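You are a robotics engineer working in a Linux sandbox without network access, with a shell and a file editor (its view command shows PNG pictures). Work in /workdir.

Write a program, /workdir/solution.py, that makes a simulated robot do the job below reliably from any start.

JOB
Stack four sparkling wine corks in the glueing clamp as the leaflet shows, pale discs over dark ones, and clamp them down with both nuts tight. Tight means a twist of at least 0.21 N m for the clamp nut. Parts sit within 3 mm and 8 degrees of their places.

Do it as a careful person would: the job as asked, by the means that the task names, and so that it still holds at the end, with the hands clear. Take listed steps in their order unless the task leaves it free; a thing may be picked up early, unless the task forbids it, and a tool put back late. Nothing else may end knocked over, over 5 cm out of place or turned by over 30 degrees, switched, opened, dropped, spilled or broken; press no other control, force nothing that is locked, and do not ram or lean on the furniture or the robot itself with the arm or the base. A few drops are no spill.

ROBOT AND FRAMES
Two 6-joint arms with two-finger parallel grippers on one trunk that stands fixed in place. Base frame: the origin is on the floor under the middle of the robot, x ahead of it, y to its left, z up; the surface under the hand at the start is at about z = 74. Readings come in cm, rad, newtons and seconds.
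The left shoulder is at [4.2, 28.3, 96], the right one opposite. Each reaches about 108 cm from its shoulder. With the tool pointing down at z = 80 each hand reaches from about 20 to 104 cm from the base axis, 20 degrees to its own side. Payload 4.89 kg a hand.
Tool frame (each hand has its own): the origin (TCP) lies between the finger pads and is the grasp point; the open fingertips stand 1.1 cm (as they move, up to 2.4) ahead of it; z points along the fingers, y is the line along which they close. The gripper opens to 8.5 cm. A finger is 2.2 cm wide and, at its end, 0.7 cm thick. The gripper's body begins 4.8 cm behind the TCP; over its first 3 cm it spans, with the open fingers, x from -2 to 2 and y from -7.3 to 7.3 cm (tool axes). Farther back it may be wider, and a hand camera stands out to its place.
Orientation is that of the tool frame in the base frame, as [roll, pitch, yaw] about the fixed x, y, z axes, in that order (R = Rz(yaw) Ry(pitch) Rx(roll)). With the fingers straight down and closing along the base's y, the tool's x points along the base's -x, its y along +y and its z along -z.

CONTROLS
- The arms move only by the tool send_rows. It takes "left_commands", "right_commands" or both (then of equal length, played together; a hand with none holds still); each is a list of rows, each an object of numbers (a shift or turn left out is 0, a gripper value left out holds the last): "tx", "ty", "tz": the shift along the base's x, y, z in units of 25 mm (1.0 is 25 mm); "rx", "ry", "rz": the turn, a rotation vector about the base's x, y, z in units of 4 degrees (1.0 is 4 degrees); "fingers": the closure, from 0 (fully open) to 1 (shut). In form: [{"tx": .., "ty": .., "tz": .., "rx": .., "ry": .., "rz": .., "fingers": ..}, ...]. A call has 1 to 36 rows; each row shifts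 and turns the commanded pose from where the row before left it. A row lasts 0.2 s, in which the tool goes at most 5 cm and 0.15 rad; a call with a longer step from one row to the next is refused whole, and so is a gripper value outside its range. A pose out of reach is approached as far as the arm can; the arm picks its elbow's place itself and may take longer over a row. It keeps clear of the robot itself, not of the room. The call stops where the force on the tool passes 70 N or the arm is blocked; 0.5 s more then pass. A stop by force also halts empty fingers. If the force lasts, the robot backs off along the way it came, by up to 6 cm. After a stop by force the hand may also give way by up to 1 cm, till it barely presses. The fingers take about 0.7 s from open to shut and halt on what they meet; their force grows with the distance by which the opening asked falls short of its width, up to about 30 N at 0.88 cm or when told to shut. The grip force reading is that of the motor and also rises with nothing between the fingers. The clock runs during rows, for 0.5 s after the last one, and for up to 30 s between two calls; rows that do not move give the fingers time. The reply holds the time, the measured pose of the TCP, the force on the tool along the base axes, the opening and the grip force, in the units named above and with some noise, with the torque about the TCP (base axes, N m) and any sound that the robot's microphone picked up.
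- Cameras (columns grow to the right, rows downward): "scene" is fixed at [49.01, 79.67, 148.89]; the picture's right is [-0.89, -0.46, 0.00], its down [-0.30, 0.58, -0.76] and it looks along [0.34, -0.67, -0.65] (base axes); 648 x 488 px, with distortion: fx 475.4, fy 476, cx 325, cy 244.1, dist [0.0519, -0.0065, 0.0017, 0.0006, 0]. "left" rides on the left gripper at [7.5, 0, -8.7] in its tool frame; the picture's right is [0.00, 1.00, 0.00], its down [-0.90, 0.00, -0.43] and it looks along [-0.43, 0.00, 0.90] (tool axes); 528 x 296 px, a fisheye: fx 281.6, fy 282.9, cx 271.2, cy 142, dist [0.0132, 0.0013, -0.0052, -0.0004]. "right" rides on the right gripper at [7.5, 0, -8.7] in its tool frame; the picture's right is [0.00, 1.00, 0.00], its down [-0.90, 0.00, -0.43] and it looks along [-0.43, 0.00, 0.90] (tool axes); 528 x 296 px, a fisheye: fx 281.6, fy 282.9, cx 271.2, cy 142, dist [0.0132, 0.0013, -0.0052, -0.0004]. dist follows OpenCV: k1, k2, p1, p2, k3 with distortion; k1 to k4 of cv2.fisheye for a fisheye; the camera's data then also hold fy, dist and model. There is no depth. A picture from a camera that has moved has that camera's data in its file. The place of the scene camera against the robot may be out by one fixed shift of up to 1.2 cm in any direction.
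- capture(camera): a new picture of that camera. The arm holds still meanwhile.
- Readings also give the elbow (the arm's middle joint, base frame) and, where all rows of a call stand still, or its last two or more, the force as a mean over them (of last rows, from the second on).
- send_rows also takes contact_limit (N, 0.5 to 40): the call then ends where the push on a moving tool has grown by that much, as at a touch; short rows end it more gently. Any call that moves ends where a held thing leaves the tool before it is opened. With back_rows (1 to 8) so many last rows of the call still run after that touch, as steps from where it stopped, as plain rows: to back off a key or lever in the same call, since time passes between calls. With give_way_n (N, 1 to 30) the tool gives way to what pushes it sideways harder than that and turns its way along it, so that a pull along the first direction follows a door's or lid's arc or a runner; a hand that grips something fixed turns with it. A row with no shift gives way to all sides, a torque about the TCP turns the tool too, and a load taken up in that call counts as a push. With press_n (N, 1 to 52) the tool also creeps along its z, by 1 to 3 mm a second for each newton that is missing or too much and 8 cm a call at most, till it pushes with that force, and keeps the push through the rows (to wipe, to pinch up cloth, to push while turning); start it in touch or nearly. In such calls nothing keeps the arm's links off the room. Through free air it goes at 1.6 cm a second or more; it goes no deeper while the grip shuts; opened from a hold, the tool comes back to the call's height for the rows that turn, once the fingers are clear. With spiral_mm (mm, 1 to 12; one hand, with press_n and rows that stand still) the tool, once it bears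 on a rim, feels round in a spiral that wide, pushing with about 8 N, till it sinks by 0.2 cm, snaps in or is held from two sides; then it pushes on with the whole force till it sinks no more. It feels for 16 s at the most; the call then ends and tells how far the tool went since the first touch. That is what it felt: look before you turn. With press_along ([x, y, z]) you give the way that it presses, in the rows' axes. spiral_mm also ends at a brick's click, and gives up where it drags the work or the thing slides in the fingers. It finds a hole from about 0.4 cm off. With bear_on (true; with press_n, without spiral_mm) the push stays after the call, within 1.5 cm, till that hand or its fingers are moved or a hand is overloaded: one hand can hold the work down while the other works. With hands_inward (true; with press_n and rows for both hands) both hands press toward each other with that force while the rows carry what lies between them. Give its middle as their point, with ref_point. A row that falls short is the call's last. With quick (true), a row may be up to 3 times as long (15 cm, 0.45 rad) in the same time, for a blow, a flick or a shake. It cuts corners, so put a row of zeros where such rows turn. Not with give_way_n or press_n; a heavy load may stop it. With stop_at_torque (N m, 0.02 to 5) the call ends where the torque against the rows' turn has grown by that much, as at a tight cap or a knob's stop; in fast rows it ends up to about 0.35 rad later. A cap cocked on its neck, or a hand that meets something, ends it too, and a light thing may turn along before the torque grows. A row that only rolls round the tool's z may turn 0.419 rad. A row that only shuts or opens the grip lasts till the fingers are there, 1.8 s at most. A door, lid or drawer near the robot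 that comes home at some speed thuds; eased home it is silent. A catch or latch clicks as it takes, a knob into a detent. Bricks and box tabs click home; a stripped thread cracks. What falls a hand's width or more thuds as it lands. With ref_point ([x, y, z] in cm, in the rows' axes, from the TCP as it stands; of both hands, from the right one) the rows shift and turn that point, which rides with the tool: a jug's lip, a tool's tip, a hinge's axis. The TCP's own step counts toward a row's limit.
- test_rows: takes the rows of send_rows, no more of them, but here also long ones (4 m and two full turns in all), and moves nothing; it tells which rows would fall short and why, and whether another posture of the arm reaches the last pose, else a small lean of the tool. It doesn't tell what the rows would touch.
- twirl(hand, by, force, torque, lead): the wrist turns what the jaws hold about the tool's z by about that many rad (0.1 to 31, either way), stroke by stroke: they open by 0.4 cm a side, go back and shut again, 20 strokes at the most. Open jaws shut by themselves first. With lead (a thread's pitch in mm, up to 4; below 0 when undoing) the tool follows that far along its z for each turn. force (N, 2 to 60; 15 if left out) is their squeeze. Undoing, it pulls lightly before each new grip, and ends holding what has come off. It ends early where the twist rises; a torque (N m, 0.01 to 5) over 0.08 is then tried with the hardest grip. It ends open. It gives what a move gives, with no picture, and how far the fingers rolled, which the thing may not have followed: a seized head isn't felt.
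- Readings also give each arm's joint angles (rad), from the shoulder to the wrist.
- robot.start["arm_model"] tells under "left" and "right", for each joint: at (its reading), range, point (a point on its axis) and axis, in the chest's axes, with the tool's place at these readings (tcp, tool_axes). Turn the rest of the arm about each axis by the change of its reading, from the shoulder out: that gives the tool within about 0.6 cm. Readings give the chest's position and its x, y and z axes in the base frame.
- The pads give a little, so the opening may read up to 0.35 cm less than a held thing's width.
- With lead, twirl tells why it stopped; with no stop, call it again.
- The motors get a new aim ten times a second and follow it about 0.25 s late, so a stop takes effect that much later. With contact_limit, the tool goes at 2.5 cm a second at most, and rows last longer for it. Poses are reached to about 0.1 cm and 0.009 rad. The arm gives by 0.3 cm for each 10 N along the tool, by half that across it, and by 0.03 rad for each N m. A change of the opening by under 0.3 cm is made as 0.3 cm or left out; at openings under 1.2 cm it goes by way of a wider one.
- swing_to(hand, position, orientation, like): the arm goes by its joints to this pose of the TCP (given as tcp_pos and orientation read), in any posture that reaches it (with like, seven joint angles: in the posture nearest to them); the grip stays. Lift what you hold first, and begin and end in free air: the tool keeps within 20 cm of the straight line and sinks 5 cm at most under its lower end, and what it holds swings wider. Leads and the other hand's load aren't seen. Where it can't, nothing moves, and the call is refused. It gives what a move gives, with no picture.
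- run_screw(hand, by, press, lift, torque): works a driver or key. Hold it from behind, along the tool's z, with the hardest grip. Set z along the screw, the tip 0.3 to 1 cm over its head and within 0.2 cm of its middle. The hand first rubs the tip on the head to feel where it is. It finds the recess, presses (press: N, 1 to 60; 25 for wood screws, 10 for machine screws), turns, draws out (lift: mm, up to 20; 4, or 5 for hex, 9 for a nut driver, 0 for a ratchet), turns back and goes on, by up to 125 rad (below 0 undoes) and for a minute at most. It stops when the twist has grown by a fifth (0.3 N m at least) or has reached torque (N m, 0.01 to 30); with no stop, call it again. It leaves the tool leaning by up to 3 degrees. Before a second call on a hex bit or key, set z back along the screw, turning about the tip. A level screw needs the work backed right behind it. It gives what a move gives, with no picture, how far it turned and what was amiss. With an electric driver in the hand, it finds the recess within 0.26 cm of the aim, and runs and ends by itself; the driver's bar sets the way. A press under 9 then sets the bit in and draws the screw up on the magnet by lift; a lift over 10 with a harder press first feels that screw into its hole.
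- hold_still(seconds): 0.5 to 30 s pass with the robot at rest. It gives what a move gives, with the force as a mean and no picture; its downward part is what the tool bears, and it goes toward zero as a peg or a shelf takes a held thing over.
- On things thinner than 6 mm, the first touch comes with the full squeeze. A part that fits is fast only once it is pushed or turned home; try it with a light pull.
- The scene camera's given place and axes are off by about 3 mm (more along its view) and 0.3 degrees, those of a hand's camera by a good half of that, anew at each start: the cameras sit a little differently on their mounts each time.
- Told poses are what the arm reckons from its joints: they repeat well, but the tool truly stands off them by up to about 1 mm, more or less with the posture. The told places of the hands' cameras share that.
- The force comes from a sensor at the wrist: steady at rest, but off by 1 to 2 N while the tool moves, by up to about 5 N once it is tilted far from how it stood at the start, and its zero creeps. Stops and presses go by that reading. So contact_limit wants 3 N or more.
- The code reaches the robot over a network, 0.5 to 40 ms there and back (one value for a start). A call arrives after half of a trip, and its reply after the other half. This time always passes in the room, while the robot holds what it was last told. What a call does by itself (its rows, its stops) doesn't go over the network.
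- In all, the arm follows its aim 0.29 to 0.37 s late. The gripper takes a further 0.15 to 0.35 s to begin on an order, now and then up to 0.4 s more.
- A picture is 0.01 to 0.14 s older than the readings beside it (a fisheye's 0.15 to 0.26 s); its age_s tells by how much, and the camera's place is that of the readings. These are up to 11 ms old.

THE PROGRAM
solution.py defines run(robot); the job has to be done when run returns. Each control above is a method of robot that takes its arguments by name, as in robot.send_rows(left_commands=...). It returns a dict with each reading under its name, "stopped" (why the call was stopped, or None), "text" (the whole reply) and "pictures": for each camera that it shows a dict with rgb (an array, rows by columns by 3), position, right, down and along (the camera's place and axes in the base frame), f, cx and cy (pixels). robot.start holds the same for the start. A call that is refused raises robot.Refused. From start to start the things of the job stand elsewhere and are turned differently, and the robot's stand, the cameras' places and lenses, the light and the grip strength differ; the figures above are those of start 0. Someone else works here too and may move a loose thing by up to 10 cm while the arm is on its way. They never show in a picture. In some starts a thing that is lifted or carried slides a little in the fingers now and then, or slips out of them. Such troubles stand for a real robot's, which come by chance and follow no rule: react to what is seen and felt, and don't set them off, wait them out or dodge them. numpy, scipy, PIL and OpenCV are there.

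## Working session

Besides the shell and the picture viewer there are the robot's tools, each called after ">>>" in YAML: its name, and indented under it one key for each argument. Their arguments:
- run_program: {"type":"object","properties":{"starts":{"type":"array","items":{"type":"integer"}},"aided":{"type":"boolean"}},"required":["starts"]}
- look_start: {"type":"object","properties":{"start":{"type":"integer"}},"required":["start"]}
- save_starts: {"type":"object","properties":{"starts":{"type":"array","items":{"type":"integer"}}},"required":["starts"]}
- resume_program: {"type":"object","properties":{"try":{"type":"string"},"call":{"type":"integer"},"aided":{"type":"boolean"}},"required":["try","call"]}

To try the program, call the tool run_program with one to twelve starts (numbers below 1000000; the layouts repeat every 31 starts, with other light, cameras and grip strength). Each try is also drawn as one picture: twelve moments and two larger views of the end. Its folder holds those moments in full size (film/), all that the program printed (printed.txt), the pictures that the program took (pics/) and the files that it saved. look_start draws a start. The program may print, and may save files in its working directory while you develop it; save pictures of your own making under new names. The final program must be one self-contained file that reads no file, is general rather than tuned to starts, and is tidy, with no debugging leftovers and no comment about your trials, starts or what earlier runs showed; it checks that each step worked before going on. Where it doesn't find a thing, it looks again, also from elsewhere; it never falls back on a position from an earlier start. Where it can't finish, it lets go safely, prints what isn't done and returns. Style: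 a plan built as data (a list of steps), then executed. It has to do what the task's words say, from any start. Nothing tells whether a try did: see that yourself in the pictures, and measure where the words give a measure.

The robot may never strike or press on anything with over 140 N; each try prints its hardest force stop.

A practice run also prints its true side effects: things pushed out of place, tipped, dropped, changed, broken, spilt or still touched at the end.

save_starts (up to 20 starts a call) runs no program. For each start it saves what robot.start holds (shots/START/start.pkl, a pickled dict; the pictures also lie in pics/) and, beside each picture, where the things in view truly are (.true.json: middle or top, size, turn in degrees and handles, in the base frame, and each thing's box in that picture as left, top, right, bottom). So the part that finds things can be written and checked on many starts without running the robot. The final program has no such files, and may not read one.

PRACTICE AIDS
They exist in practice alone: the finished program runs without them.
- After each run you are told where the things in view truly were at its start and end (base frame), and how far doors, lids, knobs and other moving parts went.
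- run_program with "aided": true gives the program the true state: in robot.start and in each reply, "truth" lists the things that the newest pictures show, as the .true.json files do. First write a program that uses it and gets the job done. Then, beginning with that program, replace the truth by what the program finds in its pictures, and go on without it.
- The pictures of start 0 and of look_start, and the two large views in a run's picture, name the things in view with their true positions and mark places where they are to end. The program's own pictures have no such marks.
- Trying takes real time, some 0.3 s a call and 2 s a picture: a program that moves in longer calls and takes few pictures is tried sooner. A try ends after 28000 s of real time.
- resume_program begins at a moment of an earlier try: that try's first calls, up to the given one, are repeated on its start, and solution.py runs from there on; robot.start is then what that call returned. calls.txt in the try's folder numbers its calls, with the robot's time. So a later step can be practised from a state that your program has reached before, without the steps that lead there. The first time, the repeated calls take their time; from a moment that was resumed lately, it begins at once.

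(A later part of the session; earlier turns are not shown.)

```bash
cd /workdir && cat src/g_hand.py src/h_plan.py
```

```text
# ---------------------------------------------------------------- moving the hands

MOST_ROWS = 36
ROW_SHIFT = 2.5
ROW_TURN = 4.0
STILL = {"tx": 0.0}


class Hand:
    """An arm with its gripper and camera. Both hands share the newest readings."""

    def __init__(self, robot, side, readings):
        self.robot, self.side, self.readings = robot, side, readings
        self.arm = Arm(np.add(robot.start["arm_model"][side]["point"][0], robot.start["chest position"]))
        self.mount_error = np.zeros(6)
        self.base = None
        self.held = None
        self.load = []
        self.offset = 0.0
        self.origin = None

    def reading(self, name):
        return np.array(self.readings[f"{self.side}_{name}"], float)

    @property
    def width(self):
        return float(self.reading("grip_width"))

    @property
    def axes(self):
        return Rotation.from_euler("xyz", self.reading("orientation")).as_matrix()

    @property
    def pose(self):
        axes = self.axes
        yaw = bearing(axes[:, 1]) - 90
        lean = bearing([-axes[2, 2], axes[:2, 2] @ heading(yaw)])
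        return self.arm.unwound(Pose(self.reading("tcp_pos"), yaw, lean))

    def shape(self, opening=None):
        """Points on the hand and its load, in the tool frame."""
        points = hand_points(round(min(self.width, FULL_OPENING) if opening is None else opening, 1))
        return np.concatenate([points, *self.load])

    def rows(self, way):
        """The rows that lead through these poses, from where the hand is."""
        rows, p, axes = [], self.reading("tcp_pos"), self.axes
        for pose in way:
            turn = Rotation.from_matrix(pose.axes @ axes.T).as_rotvec(degrees=True)
            values = [*(pose.p - p) / ROW_SHIFT, *turn / ROW_TURN]
            rows.append(dict(zip(("tx", "ty", "tz", "rx", "ry", "rz"), map(float, values))))
            p, axes = pose.p, pose.axes
        return rows

    def call(self, control, **arguments):
        """Calls a control of the robot and tells why it stopped, if it did."""
        self.readings.update(getattr(self.robot, control)(**arguments))
        stopped = self.readings["stopped"]
        if stopped and "left the tool" in stopped:
            self.held, self.load = None, []
            raise Trouble("the part slipped out of the fingers")
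        return stopped

    def send(self, rows, **options):
        for first in range(0, len(rows), MOST_ROWS):
            stopped = self.call("send_rows", **{f"{self.side}_commands": rows[first:first + MOST_ROWS]}, **options)
            if stopped:
                return stopped
        return None

    def move(self, *corners, opening=None):
        """Goes through these poses, pausing at each, and comes to rest in the last."""
        for ahead in (corners, corners[-1:]):
            way = [self.pose]
            for corner in ahead:
                way += way[-1].way_to(self.arm.unwound(corner), 4.0)
                way.append(way[-1])
            rows = self.rows(way[1:]) + [STILL]
            if opening is not None:
                rows[0]["fingers"] = 1.0 - opening / FULL_OPENING
            stopped = self.send(rows)
            off = np.linalg.norm(self.pose.p - way[-1].p)
            if stopped or not 0.4 < off < 2.0:
                break
        if stopped or off > 0.6:
            raise Trouble(f"the {self.side} hand did not arrive: {stopped or 'it fell short'}")

    def travel(self, goal, relief, opening=None):
        shape = np.concatenate([self.shape(), self.shape(opening)])
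        self.move(*self.arm.route(self.pose, goal, relief, shape), opening=opening)

    def lift(self, height):
        """Goes up till the fingertips and the load are above this height, straight as far as the arm reaches."""
        pose = self.pose
        goal = pose.shifted(z=height - (pose.p + self.shape() @ pose.axes.T)[:, 2].min())
        if goal.p[2] > pose.p[2]:
            self.send(self.rows(pose.way_to(goal, 4.0)))
            self.move(self.arm.drawn_in(goal, np.clip(0.5 - self.arm.slack(goal), 0.0, 4.0)))

    def feel(self, goal, straight):
        """Comes down to the pose, the last so much straight, till it meets something; tells how far short."""
        goal = self.arm.unwound(goal)
        corner = goal.at(min(goal.p[2] + straight, self.pose.p[2]))
        self.send(self.rows(self.pose.way_to(corner, 0.5) + corner.way_to(goal, 0.4)), contact_limit=6.0)
        return float(np.linalg.norm(self.pose.p - goal.p))

    def work_in(self, goal):
        """Feels round for the opening and presses on gently; tells how far the hand stays above the pose."""
        self.send([STILL] * 3, press_n=8.0, press_along=[0.0, 0.0, -1.0], spiral_mm=3.5)
        return self.pose.p[2] - goal.p[2]

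    def touch(self, pose, low, high):
        """The height, within these bounds, at which the shut fingertips touch what is under this pose."""
        above, below = (pose.at(height + tip_length(0.0)) for height in (high + 0.2, low - 0.2))
        self.move(above)
        self.send(self.rows(above.way_to(below, 0.08)), contact_limit=3.0)
        height = self.pose.p[2] - tip_length(0.0)
        self.move(above)
        return height

    def grip(self, width):
        self.send([{"fingers": float(np.clip(1.0 - width / FULL_OPENING, 0.0, 1.0))}])

    def hold(self, thing, pick):
        """Shuts the fingers on the thing, for which this pose was aimed at."""
        self.grip(0.0)
        if abs(self.width - grip_width(thing)) > (0.4 if thing.tilt else 0.16):
            raise Trouble(f"the fingers did not shut on the {thing.kind}")
        self.carry(thing)
        self.offset = (pick.p - self.pose.p)[:2] @ heading(pick.yaw)

    def carry(self, thing):
        self.held, self.load = thing, [(thing.body() - self.pose.p) @ self.pose.axes]

    def release(self, opening=None):
        self.grip(opening or self.width + GRIP_PLAY)
        self.held, self.load = None, []

    def back_out(self):
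        self.release(GAUGE_OPENING)
        self.lift(STUD_TOP + MOUTH_GAP)

    def rise(self, by):
        self.move(self.pose.shifted(z=by))

    def look(self, past=()):
        """A view from the hand's camera, which leaves out the hand itself and these things."""
        picture = self.robot.capture(camera=self.side)["pictures"][self.side]
        pose = self.pose
        outlines = [box_points([box], 1.5) for box in hand_boxes(min(self.width, FULL_OPENING)) if box[2][1] > -8.0]
        own = [pose.p + points @ pose.axes.T for points in outlines + self.load]
        return View(picture, own + [thing.body() for thing in past], self.mount_error)



def slide(hands, slab, goal):
    """The hands take the slab that they hold along the table."""
    count = 2 + math.ceil(max(distance(slab.point(along), goal.point(along)) for along in STUDS) / 0.8)
    commands = {}
    for hand in hands:
        pose = hand.pose
        way = [Pose(at_height(step.point(*slab.local(pose.p[:2])), pose.p[2]), pose.yaw + step.yaw - slab.yaw, pose.lean)
               for step in slab.way_to(goal, min(count, MOST_ROWS))]
        commands[f"{hand.side}_commands"] = hand.rows(way)
    hands[0].call("send_rows", **commands)

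# ---------------------------------------------------------------- planning grasps

LEANS = (0, 10, -10, 20, -20, 27, -27, 34, -34, 41, -41, 47)
RIGHTING_LEANS = (-56, -45, -30, -15, 0, 15, 30, 45)
ALL_YAWS = tuple(range(0, 360, 10))
LOOK_RISE = 6.0
STUD_WIDTH = 0.8
STUD_RISE = 7.5
NUT_RISE = 2.5
RELAY_COST = 100.0

# Rolls and heights from which a camera looks at one part, to learn how it sits on its mount.
CALIBRATION_LOOKS = ((-120, 8.0), (0, 8.0), (120, 8.0), (60, 15.0))


@dataclass(eq=False)
class Site:
    """A thing where it is to be taken or left: from how high, at which yaws, and what is no obstacle then."""
    thing: object
    rise: float
    yaws: tuple
    without: tuple
    floor: float = -np.inf

    def pose(self, yaw, lean):
        """The grasp here with the yaw that is nearest to this one."""
        if self.yaws is not ALL_YAWS:
            yaw += min((wrap(suited - yaw) for suited in self.yaws), key=abs)
        return grasp(self.thing, yaw, lean, self.floor)


def table_site(thing):
    yaws = (thing.yaw, thing.yaw + 180) if thing.kind == "bar" or thing.tilt % 180 else ALL_YAWS
    floor = TABLE + SLAB_SIZE["disc tray"][2] if thing.foot == PEDESTAL_TOP else thing.foot
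    return Site(thing, LOOK_RISE, yaws, (thing,), floor)


def clamp_site(base, kind, along):
    """The fingers close across the base, so that they pass between the pins."""
    thing = seated(base, kind, along)
    mouth = STUD_TOP if kind in ("bar", "nut") else PIN_TOP
    return Site(thing, mouth + MOUTH_GAP - thing.foot, ALL_YAWS if kind == "nut" else (base.yaw, base.yaw + 180), (along,))


def stud_pinch(base, along, yaw, lean):
    """Low enough not to tip the base, and high enough for the stud's end to clear the palm."""
    return pinch(at_height(base.point(along), STUD_TOP - 5.2), STUD_TOP - 6.6, STUD_WIDTH, yaw, lean)


def nut_pinch(base, along, yaw):
    return pinch(at_height(base.point(along), STUD_TOP), SEAT["nut"] + 0.25, 2 * RADIUS, yaw, 0.0)


def gauge_pinch(base, along, height, yaw, lean):
    """The lower corners of the fingertips come down to this height, on either side of this place."""
    middle = at_height(base.point(along) + 0.7 * np.sign(lean) * heading(yaw), height + 1.1 * heading(abs(lean))[1])
    return pinch(middle, height, 2 * RADIUS, yaw, lean)


def slide_cost(change):
    return math.hypot(*change[:2]) + 0.15 * abs(change[2])


@dataclass(eq=False)
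class StudHold:
    hand: Hand
    along: float
    pose: Pose


@dataclass(eq=False)
class Transfer:
    hand: Hand
    source: Site
    pick: Pose
    target: Site
    place: Pose
    cost: float


class Planner:
    """Finds hands and poses for the bench as it is now. After setbacks it varies its choices."""

    def __init__(self, bench, hands, setbacks=0, margin=MARGINS[0]):
        self.bench, self.hands = bench, hands
        self.relief = lru_cache(None)(lambda *without: Relief(bench, without, margin))
        self.grasps = lru_cache(None)(self.find_grasps)
        self.whim = partial(np.random.default_rng(setbacks).uniform, 0.0, 8.0 * setbacks)

    def clear(self, hand, pose, rise, width, relief):
        """Whether the open hand can come down to this pose from so high."""
        shape = hand_points(width + GRIP_PLAY)
        return all(hand.arm.room(pose.shifted(z=z), relief, shape) >= 0 for z in (rise, 0.0))

    def find_grasps(self, hand, site, lean):
        poses = (hand.arm.unwound(site.pose(yaw, lean)) for yaw in site.yaws)
        width = grip_width(site.thing)
        return [pose for pose in poses if self.clear(hand, pose, site.rise, width, self.relief(*site.without))]

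    def strains(self, hand, site, lean):
        """The grasps at this site, each with a cost for being near the arm's limits."""
        return [(pose, 5.0 * max(1.5 - hand.arm.slack(pose.shifted(z=site.rise)), 0.0)
                 + max(abs(hand.arm.roll(pose)) - 120, 0) / 8 + self.whim()) for pose in self.grasps(hand, site, lean)]

    def direct(self, source, target, leans=LEANS):
        """The best way to take the thing straight to the target. It stays level, as the lean is kept."""
        found = []
        for lean, hand in itertools.product(leans, self.hands):
            if found and abs(lean) > min(transfer.cost for transfer in found):
                break
            places, cost = self.strains(hand, target, lean), abs(lean) + self.whim()
            found += [Transfer(hand, source, pick, target, place, cost + first + second + abs(pick.yaw - place.yaw) / 30)
                      for pick, first in (self.strains(hand, source, lean) if places else ()) for place, second in places]
        return min(found, key=lambda transfer: transfer.cost, default=None)

    def free_sites(self, thing, goal, keep_off=()):
        """Sites for the thing with room all round, those on the way to the goal first."""
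        relief = Relief(self.bench, (thing,))
        for slab in keep_off:
            relief.add_slab(slab)
        if "disc" in thing.kind and not thing.tilt:
            for xy in sorted(self.bench.pedestals(), key=lambda xy: distance(xy, goal)):
                if all(distance(xy, part.xy) > 3.5 for part in self.bench.parts):
                    yield table_site(Part(thing.kind, at_height(xy, PEDESTAL_TOP)))
        taken = grown(relief.heights, 5.0 if thing.tilt else 2.5) > TABLE
        grid = GRID[::10, ::10][~taken[::10, ::10]]
        for xy in sorted(grid, key=lambda xy: distance(xy, thing.xy) / 2 + distance(xy, goal)):
            spots = ([replace(thing, xy=xy, yaw=thing.yaw + turn) for turn in range(0, 180, 30)]
                     if thing.kind == "bar" else [replace(thing, p=at_height(xy, TABLE))])
            for spot in spots:
                body = spot.body()[:, :2]
                if not taken[cells(body)].any() and (np.abs(body - self.bench.rim.mean(0)) < np.ptp(self.bench.rim, 0) / 2 - 3).all():
                    yield table_site(spot)

    def relay(self, source, goal, onward, keep_off=()):
        """A transfer to a free site from which it can go on; onward tells the cost of that."""
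        best = None
        leans = [lean for lean in LEANS if any(self.grasps(hand, source, lean) for hand in self.hands)]
        for site in itertools.islice(self.free_sites(source.thing, goal, keep_off), 120):
            site = replace(site, without=source.without)
            second = onward(site)
            first = second is not None and self.direct(source, site, leans)
            if first:
                first.cost += second + 25.0 * ("disc" in site.thing.kind and site.thing.foot == TABLE)
                best = min(best or first, first, key=lambda transfer: transfer.cost)
                if first.cost < 25.0:
                    break
        if best is None:
            raise Trouble(f"the {source.thing.kind} is out of reach")
        return best

    def next_transfer(self, things, targets):
        """The next transfer for the first target, with the things shared out among all targets."""
        sources = [table_site(thing) for thing in things]
        offers = [[self.direct(source, target) for source in sources] for target in targets]
        costs = [[(offer.cost if offer else RELAY_COST) + distance(source.thing.xy, target.thing.xy) ** 2 / 500
                  for offer, source in zip(row, sources)] for row, target in zip(offers, targets)]
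        chosen = dict(zip(*optimize.linear_sum_assignment(costs))).get(0, np.argmin(costs[0]))

        def onward(site):
            transfer = self.direct(site, targets[0])
            return transfer and transfer.cost

        return offers[0][chosen] or self.relay(sources[chosen], targets[0].thing.xy, onward)

    def landing(self, hand, thing, lean, yaw):
        """A free site where the hand can leave the thing with this lean, and its pose there, near this yaw."""
        goal = hand.arm.shoulder[:2] * [0.0, 0.4] + [80.0, 0.0]
        for site in itertools.islice(self.free_sites(thing, goal), 80):
            site = site if thing.kind == "bar" else replace(site, yaws=ALL_YAWS)
            places = [(pose, cost + abs(pose.yaw - yaw) / 30) for pose, cost in self.strains(hand, site, lean)]
            if places:
                return site, min(places, key=lambda place: place[1])[0]
        return None

    def righting(self, part):
        """A transfer to a free site, on which the lean changes so that the part comes upright, or nearly."""
        source, options = table_site(part), []
        for hand, lean in itertools.product(self.hands, RIGHTING_LEANS):
            for pick, strain in self.strains(hand, source, lean):
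                tilt = math.copysign(part.tilt, heading(pick.yaw - part.yaw)[0])
                for turn in (tilt,) if part.kind == "pad" else (tilt, tilt - math.copysign(180, tilt)):
                    for end in RIGHTING_LEANS:
                        cost = strain + abs(lean + turn - end) + (abs(lean) + abs(end)) / 4
                        options.append((cost, hand, pick, end))
        for _, hand, pick, end in sorted(options, key=lambda option: option[0])[:40]:
            landing = self.landing(hand, part, end, pick.yaw)
            if landing:
                return Transfer(hand, source, pick, *landing, 0.0)
        raise Trouble(f"the fallen {part.kind} is out of reach")

    def gauge(self, along, height):
        """A hand and a pose in which its fingers can feel across the clamp at this place."""
        for lean, hand, turn in itertools.product(LEANS, self.hands, (0, 180)):
            pose = gauge_pinch(self.bench.base, along, height, self.bench.base.yaw + turn, lean)
            if self.clear(hand, pose, STUD_TOP + MOUTH_GAP - height, GAUGE_OPENING - GRIP_PLAY, self.relief(along)):
                return hand, pose
        raise Trouble("the clamp is out of reach")

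    def nut_pose(self, base, along):
        """The hand that best reaches this stud from straight above, and its pose there."""
        poses = {hand: nut_pinch(base, along, hand.arm.facing(base.point(along))) for hand in self.hands}
        hand = max(self.hands, key=lambda hand: hand.arm.slack(poses[hand]))
        return hand, poses[hand]

    def nut_slack(self, base):
        return min(hand.arm.slack(pose.shifted(z=NUT_RISE)) for hand, pose in (self.nut_pose(base, s) for s in STUDS))

    def stud_holds(self, way, cleared):
        """The hands, each with a stud, a yaw and a lean, that can slide the base along this way.

        One hand will do where the base trails behind its stud, if the fingers close along the pull.
        """
        def holds(hand, along):
            for lean, turn in itertools.product((0, 12, 22, 30, 37, 43), (0, 20, -20, 40, -40, 65, -65, 90, -90)):
                yaw = hand.arm.facing(way[0].point(along)) + turn
                poses = [stud_pinch(base, along, yaw + base.yaw - way[0].yaw, lean) for base in (way[0], way[-1])]
                if all(self.clear(hand, pose, STUD_RISE, STUD_WIDTH, relief)
                       for pose, relief in zip(poses, reliefs[along])):
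                    yield StudHold(hand, along, poses[0])

        after = copy.copy(self.bench)
        after.slabs = {**after.slabs, "base": way[-1]}
        reliefs = {along: [Relief(bench, (along, *cleared)) for bench in (self.bench, after)] for along in STUDS}
        pairs = [pair for studs in (STUDS, STUDS[::-1])
                 for pair in itertools.product(*(itertools.islice(holds(*both), 8) for both in zip(self.hands, studs)))]
        for one, other in sorted(pairs, key=lambda pair: pair[0].pose.lean + pair[1].pose.lean):
            relief = Relief(self.bench, (other.along, *cleared)).add_arm(one.hand.arm, one.pose)
            if self.clear(other.hand, other.pose, STUD_RISE, STUD_WIDTH, relief):
                return [one, other]
        for hand, along in itertools.product(self.hands, STUDS):
            trail = way[-1].point(-along) - way[0].point(-along)
            ahead, aside = way[len(way) // 2].local(way[len(way) // 2].xy + trail)
            pull = bearing(way[-1].point(along) - way[0].point(along))
            for hold in holds(hand, along) if ahead * along > 0 and abs(aside) < 0.8 else ():
                if abs(wrap(hold.pose.yaw + 90 - pull, 180)) < 25:
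                    return [hold]
        return None

    def base_ways(self):
        """Ways of the base that bring both studs within reach, short ones first, each with what lies in it."""
        base = self.bench.base
        movable = [thing for thing in (*self.bench.parts, *self.bench.loose("bar")) if thing.foot == TABLE]
        barred = (grown(Relief(self.bench, (base, *movable)).heights, 1.0) > TABLE) & (base.outside(GRID) > 0.4)
        changes = [(*shift, turn) for shift in square(18.0, 1.0).reshape(-1, 2) for turn in range(-24, 25, 4)]
        for change in sorted(changes, key=slide_cost):
            way = base.way_to(base.moved(np.array(change)), 8)
            if self.nut_slack(way[-1]) < 1.5 or way[-1].body()[:, 0].min() < self.bench.rim[0, 0] + 2.0:
                continue
            if not any(barred[cells(slab.body())].any() for slab in way):
                gaps = {thing: [slab.outside(thing.body()[:, :2]).min() for slab in way] for thing in movable}
                blocking = [thing for thing in movable if min(gaps[thing][1:]) < min(1.5, gaps[thing][0] - 0.05)]
                yield slide_cost(change) + sum(12.0 if thing.kind == "bar" else 5.0 for thing in blocking), way, blocking

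    def base_move(self):
        """The best way for the base, what has to be cleared from it, and how the hands hold the studs."""
        for _, way, blocking in sorted(itertools.islice(self.base_ways(), 300), key=lambda option: option[0]):
            holds = self.stud_holds(way, blocking)
            if holds:
                return way, blocking, holds
        raise Trouble("there is no room to bring the clamp within reach")

    def calibration(self, hand):
        """Poses round a part of cork, which does not glint, and the parts that they show."""
        def near(part):
            return [other for other in corks if distance(other.xy, part.xy) < 9.0]

        corks = [part for part in self.bench.parts if part.kind not in ("pad", "nut")]
        shape = hand_points(2 * RADIUS + GRIP_PLAY)
        costs = {part: distance(part.xy, hand.arm.shoulder) - 4 * len(near(part)) + 2 * self.whim() for part in corks}
        for part in sorted(corks, key=costs.get):
            poses = [Pose(at_height(part.xy, part.top + rise), hand.arm.facing(part.p) + roll)
                     for roll, rise in CALIBRATION_LOOKS]
            if all(hand.arm.room(pose, self.relief(), shape, True) >= 0.5 for pose in poses):
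                return poses, near(part)
        raise Trouble(f"the {hand.side} hand has nothing to look at")

    def close_looks(self, part):
        """The nearer hand, and poses from which it sees the part from several sides."""
        hand = min(self.hands, key=lambda hand: distance(part.xy, hand.arm.shoulder))
        options = sorted(itertools.product((16, 19, 23, 28), (0, 15, 30, 42), (0, 25, -25, 50, -50)),
                         key=lambda option: 3 * option[0] + option[1] / 2 + abs(option[2]) / 2)
        poses = []
        for roll in (-100, 0, 100):
            tried = (aimed(part.middle, gap, hand.arm.facing(part.p) + roll + turn, lean) for gap, lean, turn in options)
            poses += itertools.islice((pose for pose in tried if pose.p[2] > part.top + 3.0 and hand.arm.room(
                pose, self.relief(), hand_points(FULL_OPENING), True) >= 1.0), 1)
        return hand, poses

    def slab_look(self, hand, slab):
        """A pose from which the hand sees the whole slab, as nearly from its side as may be."""
        middle, shape = at_height(slab.xy, slab.top), hand.shape(None if hand.held else FULL_OPENING)
        options = itertools.product((25, 29, 34, 40), (0, 12, 25, 38), (0, 20, -20, 40, -40), (90, -90))
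        for gap, lean, turn, side in sorted(options, key=lambda o: 2 * o[0] + o[1] / 2 + abs(o[2]) / 2):
            pose = hand.arm.unwound(aimed(middle, gap, slab.yaw + side + turn, lean))
            if abs(hand.arm.roll(pose)) < 125 and hand.arm.room(pose, self.relief(), shape, True) >= 0.3:
                return pose
        raise Trouble(f"the {hand.side} hand cannot get a look at the {slab.kind}")
```

```bash
cd /workdir && cat src/i_job.py
```

```text
# ---------------------------------------------------------------- the job

PARK = {"left": Pose(np.array([42.0, 46.0, 102.0])), "right": Pose(np.array([38.0, -27.0, 102.0]))}

# Rounds of places (x, y, yaw, lean) from which the hands look over the table.
SURVEY_HEIGHT = TABLE + 23.0
SURVEYS = ({"left": [(70, 46, 0, 0), (85, 37, 0, 10), (83, 15, 0, 10), (70, 6, 0, 0)],
            "right": [(80, -8, 0, 10), (84, -27, 0, 10), (70, -22, 0, 0)]},
           {"left": [(76, 54, 15, 0), (88, 48, -20, 5), (76, 26, -10, 0), (86, 4, 15, 5)],
            "right": [(66, -8, 10, 0), (86, -18, 20, 5), (76, -31, -15, 0)]})

# The fingertips reach past a disc and may land on the stack, so that the disc falls the last bit.
DISC_DROP = 0.55
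PITCH = 0.125

# The twist that is asked of a nut, in N m, by how often it has not been reached. Weak fingers slip at less.
TIGHT_TORQUES = (0.3, 0.3, 0.3, 0.3, 0.27, 0.25, 0.25, *[0.23] * 6)


class Job:
    """The actions of which the plan is made. Each raises Trouble where it finds that it has not worked."""

    def __init__(self, robot):
        readings = dict(robot.start)
        self.hands = [Hand(robot, side, readings) for side in PARK]
        self.bench = Bench()
        self.setbacks = 0

    def planner(self, margin=MARGINS[0]):
        return Planner(self.bench, self.hands, self.setbacks, margin)

    def planned(self, method, *arguments):
        """What this method of the planner finds, with less room to spare if it must be."""
        with contextlib.suppress(Trouble):
            return method(self.planner(), *arguments)
        return method(self.planner(MARGINS[1]), *arguments)

    def go(self, hand, pose, opening=None):
        """Takes the hand to this pose, with the other one out of its way."""
        relief = Relief(self.bench)
        for other in self.hands:
            if other is not hand and np.linalg.norm(other.pose.p - PARK[other.side].p) > 1.0:
                other.travel(PARK[other.side], relief)
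        hand.travel(pose, relief, opening)

    def park(self):
        for hand in self.hands:
            hand.travel(PARK[hand.side], Relief(self.bench))

    # Looking

    def survey(self):
        """Looks over the table, and closer and again from elsewhere if something is missing."""
        views = []
        for stations in SURVEYS:
            for hand in self.hands:
                hand.base = None
                for x, y, yaw, lean in stations[hand.side]:
                    self.go(hand, Pose(np.array([x, y, SURVEY_HEIGHT]), yaw, lean), FULL_OPENING)
                    views.append(hand.look())
            self.bench.survey(views)
            lacking = [kind for kind in self.bench.missing() if kind in SLAB_SIZE]
            if self.bench.missing() and not lacking:
                self.hunt(views)
            note("survey", self.bench.missing())
            if not self.bench.missing():
                return
        if lacking:
            raise Trouble(f"the {lacking[0]} is not to be seen")

    def inspect(self, suspect):
        """Looks from several sides at what may be a missing part; tells what it is and how sure that is."""
        hand, poses = self.planner().close_looks(suspect)
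        views = []
        for pose in poses:
            self.go(hand, pose, FULL_OPENING)
            views.append(hand.look(self.bench.mounted()))
        found = self.bench.identify(views, suspect.xy) if views else (suspect, 0.0)
        note("inspect", suspect.kind, suspect.xy, "->", found[0].kind, found[0].p, found[0].tilt, found[0].yaw, found[1])
        return found

    def hunt(self, views):
        """Takes the suspects for the missing parts that they look like from close by, the surest first."""
        found = []
        for suspect in self.bench.suspects(views):
            seen = any(distance(suspect.xy, part.xy) < 1.0 for part, _ in found)
            if len(found) < 8 and not seen and suspect.kind in self.bench.missing() and self.bench.is_free(suspect.xy):
                found.append(self.inspect(suspect))
                if found[-1][1] > 0.56:
                    self.bench.admit(found[-1][0])
        for part, sureness in sorted(found, key=lambda pair: -pair[1]):
            if sureness > 0.36:
                self.bench.admit(part)

    def calibrate(self, number):
        """Learns how the camera sits on its mount, by looking at the same parts from all round."""
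        hand = self.hands[number]
        poses, parts = self.planner().calibration(hand)
        views = []
        for pose in poses:
            self.go(hand, pose, 2 * RADIUS + GRIP_PLAY)
            views.append(hand.look())
        parts = [search(views, part, 1.0)[0] for part in parts]
        _, share, error = adjust(views, parts, (8, 4, 2, 2), 3.0, np.zeros(6))
        note("calibrated", hand.side, share, error)
        if share < 0.5:
            raise Trouble(f"the {hand.side} camera's pictures do not agree")
        hand.mount_error = error

    def slab_seen(self, hand, slab, reaches, leeway):
        """The slab as the hand sees it from where it is now."""
        seen, share = fit([hand.look(self.bench.mounted())], slab, reaches, leeway)
        note("slab", slab.kind, 1 + (leeway < 1), share, seen.xy, seen.yaw, seen.xy - slab.xy)
        if share < 0.3:
            raise Trouble(f"the {slab.kind} is not where it was")
        return seen

    def sight(self, hand, kind):
        """Looks at the whole slab from its side."""
        self.go(hand, self.planner().slab_look(hand, self.bench.slabs[kind]), FULL_OPENING)
        self.bench.add(self.slab_seen(hand, self.bench.slabs[kind], (10, 5, 3, 2), 3.0))
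        return self.bench.slabs[kind]

    def sight_base(self, hand):
        hand.base = hand.base or self.sight(hand, "base")

    def slab_below(self, hand, slab, along):
        """The slab, shifted so that this place along it is where the hand sees it from close above."""
        seen = self.slab_seen(hand, slab, (6, 3, 2), 0.15)
        return replace(slab, xy=slab.xy + seen.point(along) - slab.point(along))

    @staticmethod
    def part_below(hand, part):
        """The part as the hand sees it from close above."""
        views = [hand.look()]
        seen, sureness = search(views, part, 1.25)
        seen, share = fit(views, seen, (3, 2))
        note("part", part.kind, sureness, tint_match(views, seen), share, seen.xy - part.xy)
        if sureness < 0.42 or share < 0.3 or not tint_match(views, seen):
            raise Trouble(f"the {part.kind} is not where it was")
        return seen

    # Carrying

    def take(self, transfer):
        hand, site, thing = transfer.hand, transfer.source, transfer.source.thing
        bar = thing.kind == "bar" and self.sight(hand, "bar")
        self.go(hand, transfer.pick.shifted(z=site.rise), grip_width(thing) + GRIP_PLAY)
        self.bench.remove(thing)
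        self.bench.doubted.append(thing)
        seen = self.slab_below(hand, bar, 0.0) if bar else thing if thing.tilt else self.part_below(hand, thing)
        site = replace(site, thing=seen)
        pick = site.pose(transfer.pick.yaw, transfer.pick.lean)
        if hand.feel(pick, seen.top - seen.foot + 1.0) > 0.35:
            raise Trouble(f"the fingers met something on their way down to the {thing.kind}")
        hand.hold(seen, pick)
        self.bench.doubted.pop()
        hand.origin = site, pick
        hand.move(pick.shifted(z=site.rise))

    def set_down(self, hand, site, pose):
        """Leaves what the hand holds at a free site."""
        self.go(hand, pose.shifted(z=site.rise))
        hand.feel(pose, 2.0)
        hand.release()
        hand.rise(site.rise)

    def shift(self, transfer):
        """Takes a thing to a free site; one that had fallen over is looked at anew."""
        self.take(transfer)
        self.set_down(transfer.hand, transfer.target, transfer.place)
        thing = transfer.target.thing
        if thing.tilt:
            thing, sureness = self.inspect(thing)
            if sureness < 0.33:
                raise Trouble(f"the {thing.kind} has rolled away")
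        self.bench.add(thing)

    def fetch(self, kind, places):
        """Takes up a thing for the first of these places in the clamp, by way of free sites if need be."""
        for _ in range(6):
            things = self.bench.loose(kind)
            upright, fallen = ([thing for thing in things if bool(thing.tilt) == tipped] for tipped in (False, True))
            if not things:
                raise Trouble(f"no loose {kind} is to be seen")
            if fallen and (not upright or self.setbacks > 2):
                self.shift(self.planned(Planner.righting, fallen[self.setbacks % len(fallen)]))
                continue
            targets = [clamp_site(self.bench.base, kind, along) for along in places]
            transfer = self.planned(Planner.next_transfer, upright, targets)
            if transfer.target is targets[0]:
                self.sight_base(transfer.hand)
                if kind == "bar":
                    # In the hand it hides the base, so the close look has to come first.
                    transfer.hand.base = self.hover(transfer, 0.0)
                self.take(transfer)
                return transfer
            self.shift(transfer)
        raise Trouble(f"the {kind} cannot be brought to the clamp")

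    def hover(self, transfer, along):
        """Takes the hand over its place in the clamp; gives the base as it is seen from there."""
        hand = transfer.hand
        self.go(hand, transfer.place.shifted(z=transfer.target.rise), None if hand.held else FULL_OPENING)
        return hand.base if isinstance(hand.held, Slab) else self.slab_below(hand, hand.base, along)

    def insert(self, transfer, along):
        """Lowers what the hand holds onto its seat, and lets go of it there."""
        hand, kind = transfer.hand, transfer.target.thing.kind
        site = clamp_site(self.hover(transfer, along), kind, along)
        pose = site.pose(transfer.place.yaw, transfer.place.lean)
        pose = pose.shifted(-hand.offset * heading(pose.yaw))
        short = hand.feel(pose, site.rise - 0.9)
        note("short", short)
        if "disc" in kind:
            pose = pose.shifted(z=DISC_DROP)
        if hand.pose.p[2] - pose.p[2] > 0.3:
            short = hand.work_in(pose)
            note("spiral", short, np.array(self.bench.base.local(hand.pose.p[:2])) - self.bench.base.local(pose.p[:2]))
            if short > 0.85:
                raise Trouble(f"the {kind} does not go in")
        if abs(hand.width - GRIP[kind][0]) > 0.45:
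            raise Trouble(f"the {kind} has turned in the fingers")
        hand.release()
        hand.rise(site.rise)

    def gauge(self, along, height):
        """Shuts a hand part way across the clamp, just above this height; tells which, and whether it met a part."""
        hand, pose = self.planner().gauge(along, height + 0.25)
        rise = STUD_TOP + MOUTH_GAP - height
        self.sight_base(hand)
        self.go(hand, pose.shifted(z=rise), GAUGE_OPENING)
        pose = gauge_pinch(self.slab_below(hand, hand.base, along), along, height + 0.25, pose.yaw, pose.lean)
        if hand.feel(pose, rise - 0.5) > 0.3:
            raise Trouble("something lies on the clamp")
        hand.grip(2 * RADIUS - 0.5)
        note("gauge", along, height, hand.width)
        return hand, hand.width > 2 * RADIUS - 0.3

    def clear_off(self, kind, along, height):
        """Takes away what has fallen onto this place of the clamp, above this height."""
        hand, met = self.gauge(along, height)
        if not met:
            hand.back_out()
            return
        base, pose = self.bench.base, hand.pose
        thing = (replace(base, kind=kind) if kind == "bar" else Part("body", at_height(base.point(along), TABLE), 90))
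        hand.origin = self.planner().landing(hand, thing, round(pose.lean), pose.yaw)
        if hand.origin:
            hand.grip(0.0)
            hand.carry(replace(thing, foot=height) if kind == "bar" else replace(thing, p=at_height(thing.xy, height)))
        raise Trouble("a part has fallen onto the clamp")

    def sits(self, kind, along):
        """Whether a thing of this kind has come to sit in its place after all."""
        seat = seated(self.bench.base, kind, along)
        self.clear_off(kind, along, seat.foot + (seat.size[2] if kind == "bar" else RIMS[kind][0][1]) + 0.1)
        hand, met = self.gauge(along, seat.foot + (kind == "body"))
        hand.back_out()
        return met

    def install(self, kind, along):
        """Puts a thing of this kind into its cage or onto its studs."""
        if not (self.setbacks and self.sits(kind, along)):
            for place in self.bench.comb_places() if self.setbacks % 3 == 2 else ():
                self.clear_off(kind, *place)
            self.insert(self.fetch(kind, [place for place in PLACES[kind] if place <= along]), along)
        self.bench.installed(kind, along)

    # The clamp

    def bring_within_reach(self):
        """Slides the base by its studs till each can be reached from straight above."""
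        for hand in self.hands:
            hand.base = None
        if self.planner().nut_slack(self.bench.base) >= 0.0:
            return
        way, blocking, holds = self.planner().base_move()
        note("base move", way[-1].xy - way[0].xy, way[-1].yaw - way[0].yaw, blocking, [(h.along, h.pose.lean) for h in holds])
        for thing in blocking:
            self.shift(self.planned(Planner.relay, table_site(thing), thing.xy, lambda site: 0.0, way))
        hands = [hold.hand for hold in holds]
        for hand in hands:
            self.sight_base(hand)
        self.park()
        for hold in holds:
            hand, along, pose = hold.hand, hold.along, hold.pose
            hand.travel(pose.shifted(z=STUD_RISE), Relief(self.bench), STUD_WIDTH + GRIP_PLAY)
            base = self.slab_below(hand, hand.base, along)
            if hand.feel(stud_pinch(base, along, pose.yaw, pose.lean), STUD_RISE - 0.5) > 0.5:
                raise Trouble("the fingers met something on their way down the stud")
        for hand in hands:
            hand.grip(0.0)
        slide(hands, self.bench.base, way[-1])
        self.bench.slabs["base"] = way[-1]
        for hand in hands:
            hand.release()
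        for hand in hands:
            hand.rise(STUD_RISE)
        self.survey()
        if self.planner().nut_slack(self.bench.base) < 0.0:
            raise Trouble("the clamp is still too far off")

    def over_nut(self, along, opening):
        hand, pose = self.planner().nut_pose(self.bench.base, along)
        self.sight_base(hand)
        self.go(hand, pose.shifted(z=NUT_RISE), opening)
        return hand, nut_pinch(self.slab_below(hand, hand.base, along), along, pose.yaw)

    def turn_nut(self, along, angle, torque):
        """Turns the nut on by at most this angle in rad; tells whether the twist rose to this torque."""
        hand, pose = self.over_nut(along, 2 * RADIUS + GRIP_PLAY)
        if hand.feel(pose.shifted(z=PITCH * angle / math.tau), NUT_RISE - 0.5) > 0.35:
            raise Trouble("the fingers do not get round the nut")
        stopped = hand.call("twirl", hand=hand.side, by=angle, lead=10 * PITCH, torque=torque)
        hand.rise(NUT_RISE)
        return bool(stopped) and "torque asked for" in stopped

    def gap_under_nut(self, along):
        """Feels how far the nut stands above the bar."""
        hand, pose = self.over_nut(along, 0.0)
        nut = hand.touch(pose, STUD_TOP + 0.1, STUD_TOP + 1.8)
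        inward = self.bench.base.point(along - math.copysign(3.5, along)) - pose.p[:2]
        hand.move(hand.pose.shifted(inward))
        bar = hand.touch(pose.shifted(inward), SEAT["nut"] - 0.6, SEAT["nut"] + 0.6)
        hand.rise(1.5)
        note("gap", along, nut, nut - HEIGHT["nut"] - bar)
        if abs(bar - SEAT["nut"]) > 0.55:
            raise Trouble("the bar does not lie on the pads")
        return nut - HEIGHT["nut"] - bar

    def run_nut_down(self, along):
        """Stops just short of the bar, which one nut alone would lever off the far stacks."""
        for _ in range(7):
            gap = self.gap_under_nut(along)
            if gap < 0.08:
                return
            self.turn_nut(along, min(math.tau * (gap - 0.03) / PITCH, 14.5), TIGHT_TORQUES[0])
        raise Trouble("the nut does not run down its thread")

    def tighten(self):
        """Turns the nuts by turns, till each has twice held against the twist."""
        outcomes = {along: [] for along in STUDS}
        while any(held.count(True) < 2 for held in outcomes.values()):
            for along, held in outcomes.items():
                if held.count(False) == len(TIGHT_TORQUES):
                    raise Trouble("a nut does not come tight")
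                if held.count(True) < 3:
                    held.append(self.turn_nut(along, 2.5, TIGHT_TORQUES[held.count(False)]))

    # After trouble

    def let_go(self):
        """Puts back what a hand holds, and lifts the open hands clear of the clamp."""
        for hand in self.hands:
            if not hand.held and hand.pose.p[2] < STUD_TOP + 4.0:
                hand.release(min(hand.width + GRIP_PLAY, GAUGE_OPENING))
            hand.lift(STUD_TOP + 4.0)
            if hand.held:
                self.set_down(hand, *hand.origin)

    def recover(self):
        self.let_go()
        self.survey()


# ---------------------------------------------------------------- the plan

@dataclass
class Step:
    words: str
    action: object
    arguments: tuple = ()


PLAN = [
    Step("find the clamp and the parts", Job.survey),
    *(Step(f"calibrate the {side} camera", Job.calibrate, (number,)) for number, side in enumerate(PARK)),
    Step("bring the clamp within reach", Job.bring_within_reach),
    *(Step(f"put a {kind} into cage {number}", Job.install, (kind, along))
      for kind in ("body", "dark disc", "pale disc", "pad") for number, along in enumerate(PLACES[kind], 1)),
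    Step("keep the clamp within reach", Job.bring_within_reach),
    Step("lay the bar on the pads", Job.install, ("bar", 0.0)),
    *(Step(f"set a nut on stud {number}", Job.install, ("nut", along)) for number, along in enumerate(PLACES["nut"], 1)),
    *(Step(f"run nut {number} down", Job.run_nut_down, (along,)) for number, along in enumerate(PLACES["nut"], 1)),
    Step("tighten both nuts", Job.tighten),
    Step("take the hands clear", Job.park),
]
ATTEMPTS = 8


def perform(job, step, troubles):
    """Does the step, looking again and trying anew after trouble; tells whether it worked."""
    for attempt in range(ATTEMPTS):
        try:
            job.setbacks = attempt
            if attempt:
                job.recover()
            step.action(job, *step.arguments)
            return True
        except troubles as trouble:
            print(f"{step.words}: {trouble}")
    return False


def run(robot):
    job, troubles = Job(robot), (Trouble, robot.Refused)
    for number, step in enumerate(PLAN):
        if not perform(job, step, troubles):
            with contextlib.suppress(*troubles):
                job.let_go()
                job.park()
            print("Not done: " + "; ".join(step.words for step in PLAN[number:]))
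            return
    print("Done: four corks are stacked and both nuts are tight.")
```

```bash
cd /workdir && ls runs/027_start55 && python3 dev/sum.py '\*\*' 027_start55 | fold -w 230; cat dev/sum.py; cat dev/spy.py dev/wrap.py
```

```text
calls.txt
film
film.png
log.txt
pics
printed.txt
shots.pkl
solution.py
states.pkl
== 027_start55
bring the clamp within reach@34: base move [-6. -1.] -24.0 [Part(kind='pad', p=array([82.38, 0.25, 74. ]), tilt=0.0, yaw=0.0)] [(12.8, 0), (-12.8, 22)] P(0.8,1.0,0.75,d0.12) <l1 slide<bring_wi 80.8S> <r22 slide<bring_wi 80.99S> **
the part slipped out of the fingers** survey [] base move [-5. -1.] -12.0 [] [(12.8, 0), (-12.8, 22)] survey [] 
body3@143: P(0.75,1.0,0.93,d0.12) **the fingers did not shut on the body** inspect body [90.27 48.7 ] -> body [90.26 48.84 74.4 ] 0 0.21 0.78 survey [] gauge -2.8 79.1 2.52 gauge -2.8 76.4 2.52 P(0.74,1.0,0.91,d0.18) short 0.11 
dark1@209: P(0.71,1.0,0.16,d0.13) **the dark disc is not where it was** inspect dark disc [72.96 1.32] -> dark disc [73.29 1.79 74. ] 20 104.5 0.41 inspect dark disc [69.79 28.48] -> dark disc [69.75 28.75 74. ] 20 108.18 0.42 ins
pect dark disc [90.08 12.08] -> dark disc [90.54 12.43 74. ] 38 169.56 0.23 survey [] gauge 8.4 79.7 2.52 gauge 8.4 79.0 2.52 P(0.77,1.0,0.83,d0.08) <l20 feel<insert<in 82.64S> short 1.78 <l20 work_in<insert 81.17S> spiral -0.24 [
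-0.17 -0.03] 
dark2@275: P(0.76,1.0,0.25,d0.06) **the dark disc is not where it was** inspect dark disc [69.93 28.52] -> dark disc [69.63 28.71 74. ] 20 38.51 0.43 inspect dark disc [73.41 1.81] -> dark disc [73.38 1.3 74. ] 20 98.31 0.38 inspe
ct dark disc [90.18 12.01] -> dark disc [89.91 12.5 75. ] 56 220.92 0.21 survey [] gauge 2.8 79.7 2.52 gauge 2.8 79.0 2.52 P(0.78,1.0,0.87,d0.06) <l27 feel<insert<in 81.2S> short 0.34 
dark3@340: **the fallen dark disc is out of reach** **the fallen dark disc is out of reach** inspect dark disc [73.11 1.33] -> dark disc [73.36 1.32 75.2 ] 0 0.21 0.38 inspect dark disc [69.94 28.48] -> dark disc [69.66 28.74 74. 
] 20 54.18 0.42 survey [] gauge -2.8 79.7 2.55 gauge -2.8 79.0 2.55 P(0.52,1.0,0.4,d0.21) **the fingers did not shut on the dark disc** inspect dark disc [73.4  1.68] -> dark disc [73.33 1.8 74. ] 20 108.85 0.41 inspect dark disc 
[69.96 28.43] -> dark disc [69.68 28.69 74. ] 20 49.07 0.43 survey [] gauge -2.8 79.7 2.6 gauge -2.8 79.0 2.52 gauge -8.4 80.8 2.52 gauge -5.6 80.8 2.49 gauge -2.8 80.8 2.49 gauge 0.0 80.8 2.49 gauge 2.8 80.8 2.49 gauge 5.6 80.8 2
.49 gauge 8.4 80.8 2.49 gauge -8.4 79.0 2.52 gauge -2.8 79.0 2.52 gauge 2.8 79.6 2.52 gauge 8.4 79.6 2.52 **the fallen dark disc is out of reach** <l-45 feel<take<shif 76.84S> **the fingers did not shut on the dark disc** inspect 
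dark disc [73.54 1.1 ] -> dark disc [73.52 1.15 74. ] 20 91.4 0.4 inspect dark disc [68.64 27.79] -> dark disc [68.3 27.74 74. ] 20 44.62 0.41 survey [] gauge -2.8 79.7 2.55 gauge -2.8 79.0 2.55 **the fallen dark disc is out of re
ach** <r-0 feel<set_down< 76.89S> inspect dark disc [67. -7.] -> dark disc [67.01 -7.57 74. ] 20 260.51 0.38 inspect dark disc [67. -7.] -> dark disc [67.28 -7.33 74. ] 0 -39.49 0.33 **the fallen dark disc is out of reach** **the 
fallen dark disc is out of reach** inspect pale disc [ 71.76 -31.95] -> pale disc [ 71.78 -31.98 75.8 ] 0 9.58 0.87 inspect pale disc [ 76.21 -15.78] -> pale disc [ 76.22 -15.77 75.8 ] 0 -0.25 0.9 inspect pale disc [ 73.25 -26.55]
 -> pale disc [ 73.31 -26.57 75.8 ] 0 2.18 0.89 inspect pale disc [ 74.72 -21.18] -> pale disc [ 74.79 -21.2  75.8 ] 0 6.91 0.81 inspect dark disc [ 82.43 -17.4 ] -> dark disc [ 82.38 -17.43 75.8 ] 0 -0.5 0.83 survey [] gauge -2.8
 79.7 2.52 gauge -2.8 79.0 2.52 P(0.85,1.0,1.0,d0.04) <r-20 feel<insert<in 81.28S> short 0.42 
dark4@679: P(0.31,1.0,0.36,d0.34) **the dark disc is not where it was** inspect dark disc [ 79.54 -28.33] -> dark disc [ 79.44 -28.27 75.8 ] 0 -7.02 0.8 survey [] gauge -8.4 79.7 2.52 gauge -8.4 79.0 2.52 P(0.8,1.0,0.82,d0.04) <r-
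10 feel<insert<in 82.37S> short 1.59 <r-10 work_in<insert 81.1S> spiral -0.23 [-0.03 0.03] 
run nut 1 down@860: gap 12.8 86.02 0.16 **the bar does not lie on the pads** survey [] gap 12.8 85.99 0.15 **the bar does not lie on the pads** survey [] gap 12.8 86.01 0.19 **the bar does not lie on the pads** survey [] gap 12.8 
85.98 0.19 **the bar does not lie on the pads** survey [] gap 12.8 85.99 0.23 **the bar does not lie on the pads** survey [] gap 12.8 86.01 0.31 T(14.0,14.06,-) gap 12.8 85.71 0.54 T(14.5,14.50,-) gap 12.8 85.42 0.23 T(10.0,10.05,
-) gap 12.8 85.22 0.04 
import sys,re
def summ(run,only=None):
    out=[]; cur=''
    for l in open(f'/workdir/runs/{run}/log.txt'):
        l=l.rstrip()
        if l.startswith('STEP'):
            out.append(cur); w=l[5:].replace('put a ','').replace(' into cage ','').replace(' call ','@').replace(' disc',''); cur=w+': '
        elif l.startswith('NOTE slab') and float(l.split()[4])>=.45: pass
        elif l.startswith('NOTE slab'):
            m=re.match(r'NOTE slab (\w+) (\d) ([\d.]+) (\[.*?\]) ([-\d.]+) (\[.*\])',l); cur+=f"{m[1][:3]}{m[2]}({m[3]},{m[5]}) "
        elif l.startswith('NOTE part'):
            m=re.match(r'NOTE part (\D+) ([\d.]+) ([\d.]+) ([\d.]+) \[(.*)\]',l); d=sum(float(x)**2 for x in m[5].split())**.5
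            cur+=f"P({m[2]},{m[3]},{m[4]},d{d:.2f}) "
        elif l.startswith('NOTE'): cur+=l[5:].replace('  ',' ')+' '
        elif l.startswith('TROUBLE'): cur+='**'+l[8:]+'** '
        elif 'feel<install' in l or ('STOP' in l and 'twirl' not in l and 'touch' not in l):
            m=re.search(r'\[([\d.-]+), ([\d.-]+), ([\d.-]+)\] y\S+ l(\S+) F\[(.*?)\]',l)
            cur+=f"<{l.split()[2]}{float(m[4]):.0f} {'' if 'feel<install' in l else l.split()[3][:14]+' '}{m[3]}{'S' if 'STOP' in l else ''}> "
        elif 'rolled' in l:
            cur+=f"T({re.search(r'by=([-0-9.]+)',l)[1][:4]},{l.split('rolled ')[1][:5]},{'TQ' if 'twist' in l else 'STOP' if 'STOP' in l else '-'}) "
    out.append(cur)
    return [o for o in out if o and (not only or re.search(only,o))]
if __name__=='__main__':
    only=sys.argv[1] if sys.argv[1]!='-' else None
    for r in sys.argv[2:]: print('==',r); print('\n'.join(summ(r,only)))

import pickle as _pickle, sys as _sys, time as _time
np.set_printoptions(precision=2,suppress=True,linewidth=200)
class Spy:
    """dev only: logs every call and keeps the pictures."""
    def __init__(s,robot):
        s.r=robot; s.start=robot.start; s.Refused=robot.Refused; s.last=robot.start; s.shots=[]; s.n=0
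        s.f=open('log.txt','w'); s.truth=robot.start.get('truth'); s.hands={}
    def log(s,*a): print(*a,file=s.f,flush=True)
    def save(s): _pickle.dump(s.shots,open('shots.pkl','wb'))
    def who(s):
        f=_sys._getframe(2); names=[]
        while f and len(names)<4:
            n=f.f_code.co_name
            if n not in('call','send','<listcomp>','<genexpr>','<lambda>','run','_run','execute','<module>'): names.append(n)
            if n in('run','_run'): break
            f=f.f_back
        return '<'.join(names)
    def __getattr__(s,name):
        def call(**k):
            s.n+=1; who=s.who()
            try: r=getattr(s.r,name)(**k)
            except s.Refused as e: s.log(f'  #{s.n} {name} REFUSED {e}'); raise
            if r.get('truth'): s.truth=r['truth']
            if name=='capture':
                c=k['camera']; p=dict(r['pictures'][c]); p.update(name=who,cam=c,truth=r.get('truth'),n=s.n)
                if c!='scene':
                    p.update(tcp=np.array(s.last[c+'_tcp_pos']),R=Rotation.from_euler('xyz',s.last[c+'_orientation']).as_matrix(),w=s.last[c+'_grip_width'])
                    if c in s.hands: p.update(load=list(s.hands[c].load),err=np.array(s.hands[c].mount_error))
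                s.shots.append(p); s.log(f'  #{s.n} shot {len(s.shots)-1} {c} {who}')
            else:
                s.last=r
                for h in('left','right'):
                    if h+'_commands' in k or k.get('hand')==h:
                        R=Rotation.from_euler('xyz',r[h+'_orientation']).as_matrix(); yaw=wrap(bearing(R[:,1])-90)
                        lean=bearing([-R[2,2],R[:2,2]@heading(yaw)])
                        x=' '.join(f'{a}={b}' for a,b in k.items() if 'commands' not in a and a!='hand')
                        s.log(f"  #{s.n} t{r['clock']} {h[0]} {who} {len(k.get(h+'_commands',[]))}r {x} {r[h+'_tcp_pos']} y{yaw:.1f} l{lean:.1f} F{r[h+'_contact_force']} g{r[h+'_gripper_force']} w{r[h+'_grip_width']}"+(f" STOP {r['stopped'][:60]}" if r['stopped'] else '')+(f" rolled {r.get('fingers rolled')}" if name=='twirl' else ''))
            return r
        return call


_run=run; STATES={}
def note(*a): SPY.log('NOTE',*[round(float(x),2) if isinstance(x,(float,np.floating)) else x for x in a])
def _hook(robot):
    global SPY
    SPY=Spy(robot); init=Job.__init__; perf=perform
    def __init__(s,r): init(s,r); SPY.hands={h.side:h for h in s.hands}; SPY.job=s
    Job.__init__=__init__
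    def perform_(job,step,troubles):
        SPY.log('STEP',step.words,'call',SPY.n)
        b=job.bench; thing=lambda t:dict(vars(t))
        STATES[SPY.n]=dict(step=step.words,slabs=[thing(t) for t in b.slabs.values()],parts=[thing(t) for t in b.parts],stacks=copy.deepcopy(b.stacks),bar_on=b.bar_on,nuts_on=list(b.nuts_on),rim=b.rim,fixed=b.fixed,err=[h.mount_error for h in job.hands])
        return perf(job,step,troubles)
    globals()['perform']=perform_
    ti=Trouble.__init__
    def tinit(s,*a): Exception.__init__(s,*a); SPY.log('TROUBLE',*a)
    Trouble.__init__=tinit
    return SPY
def run(robot):
    spy=_hook(robot)
    try: _run(spy)
    finally: spy.save(); _pickle.dump(STATES,open('states.pkl','wb')); print('calls',spy.n,'clock',spy.last['clock'],'shots',len(spy.shots))
```

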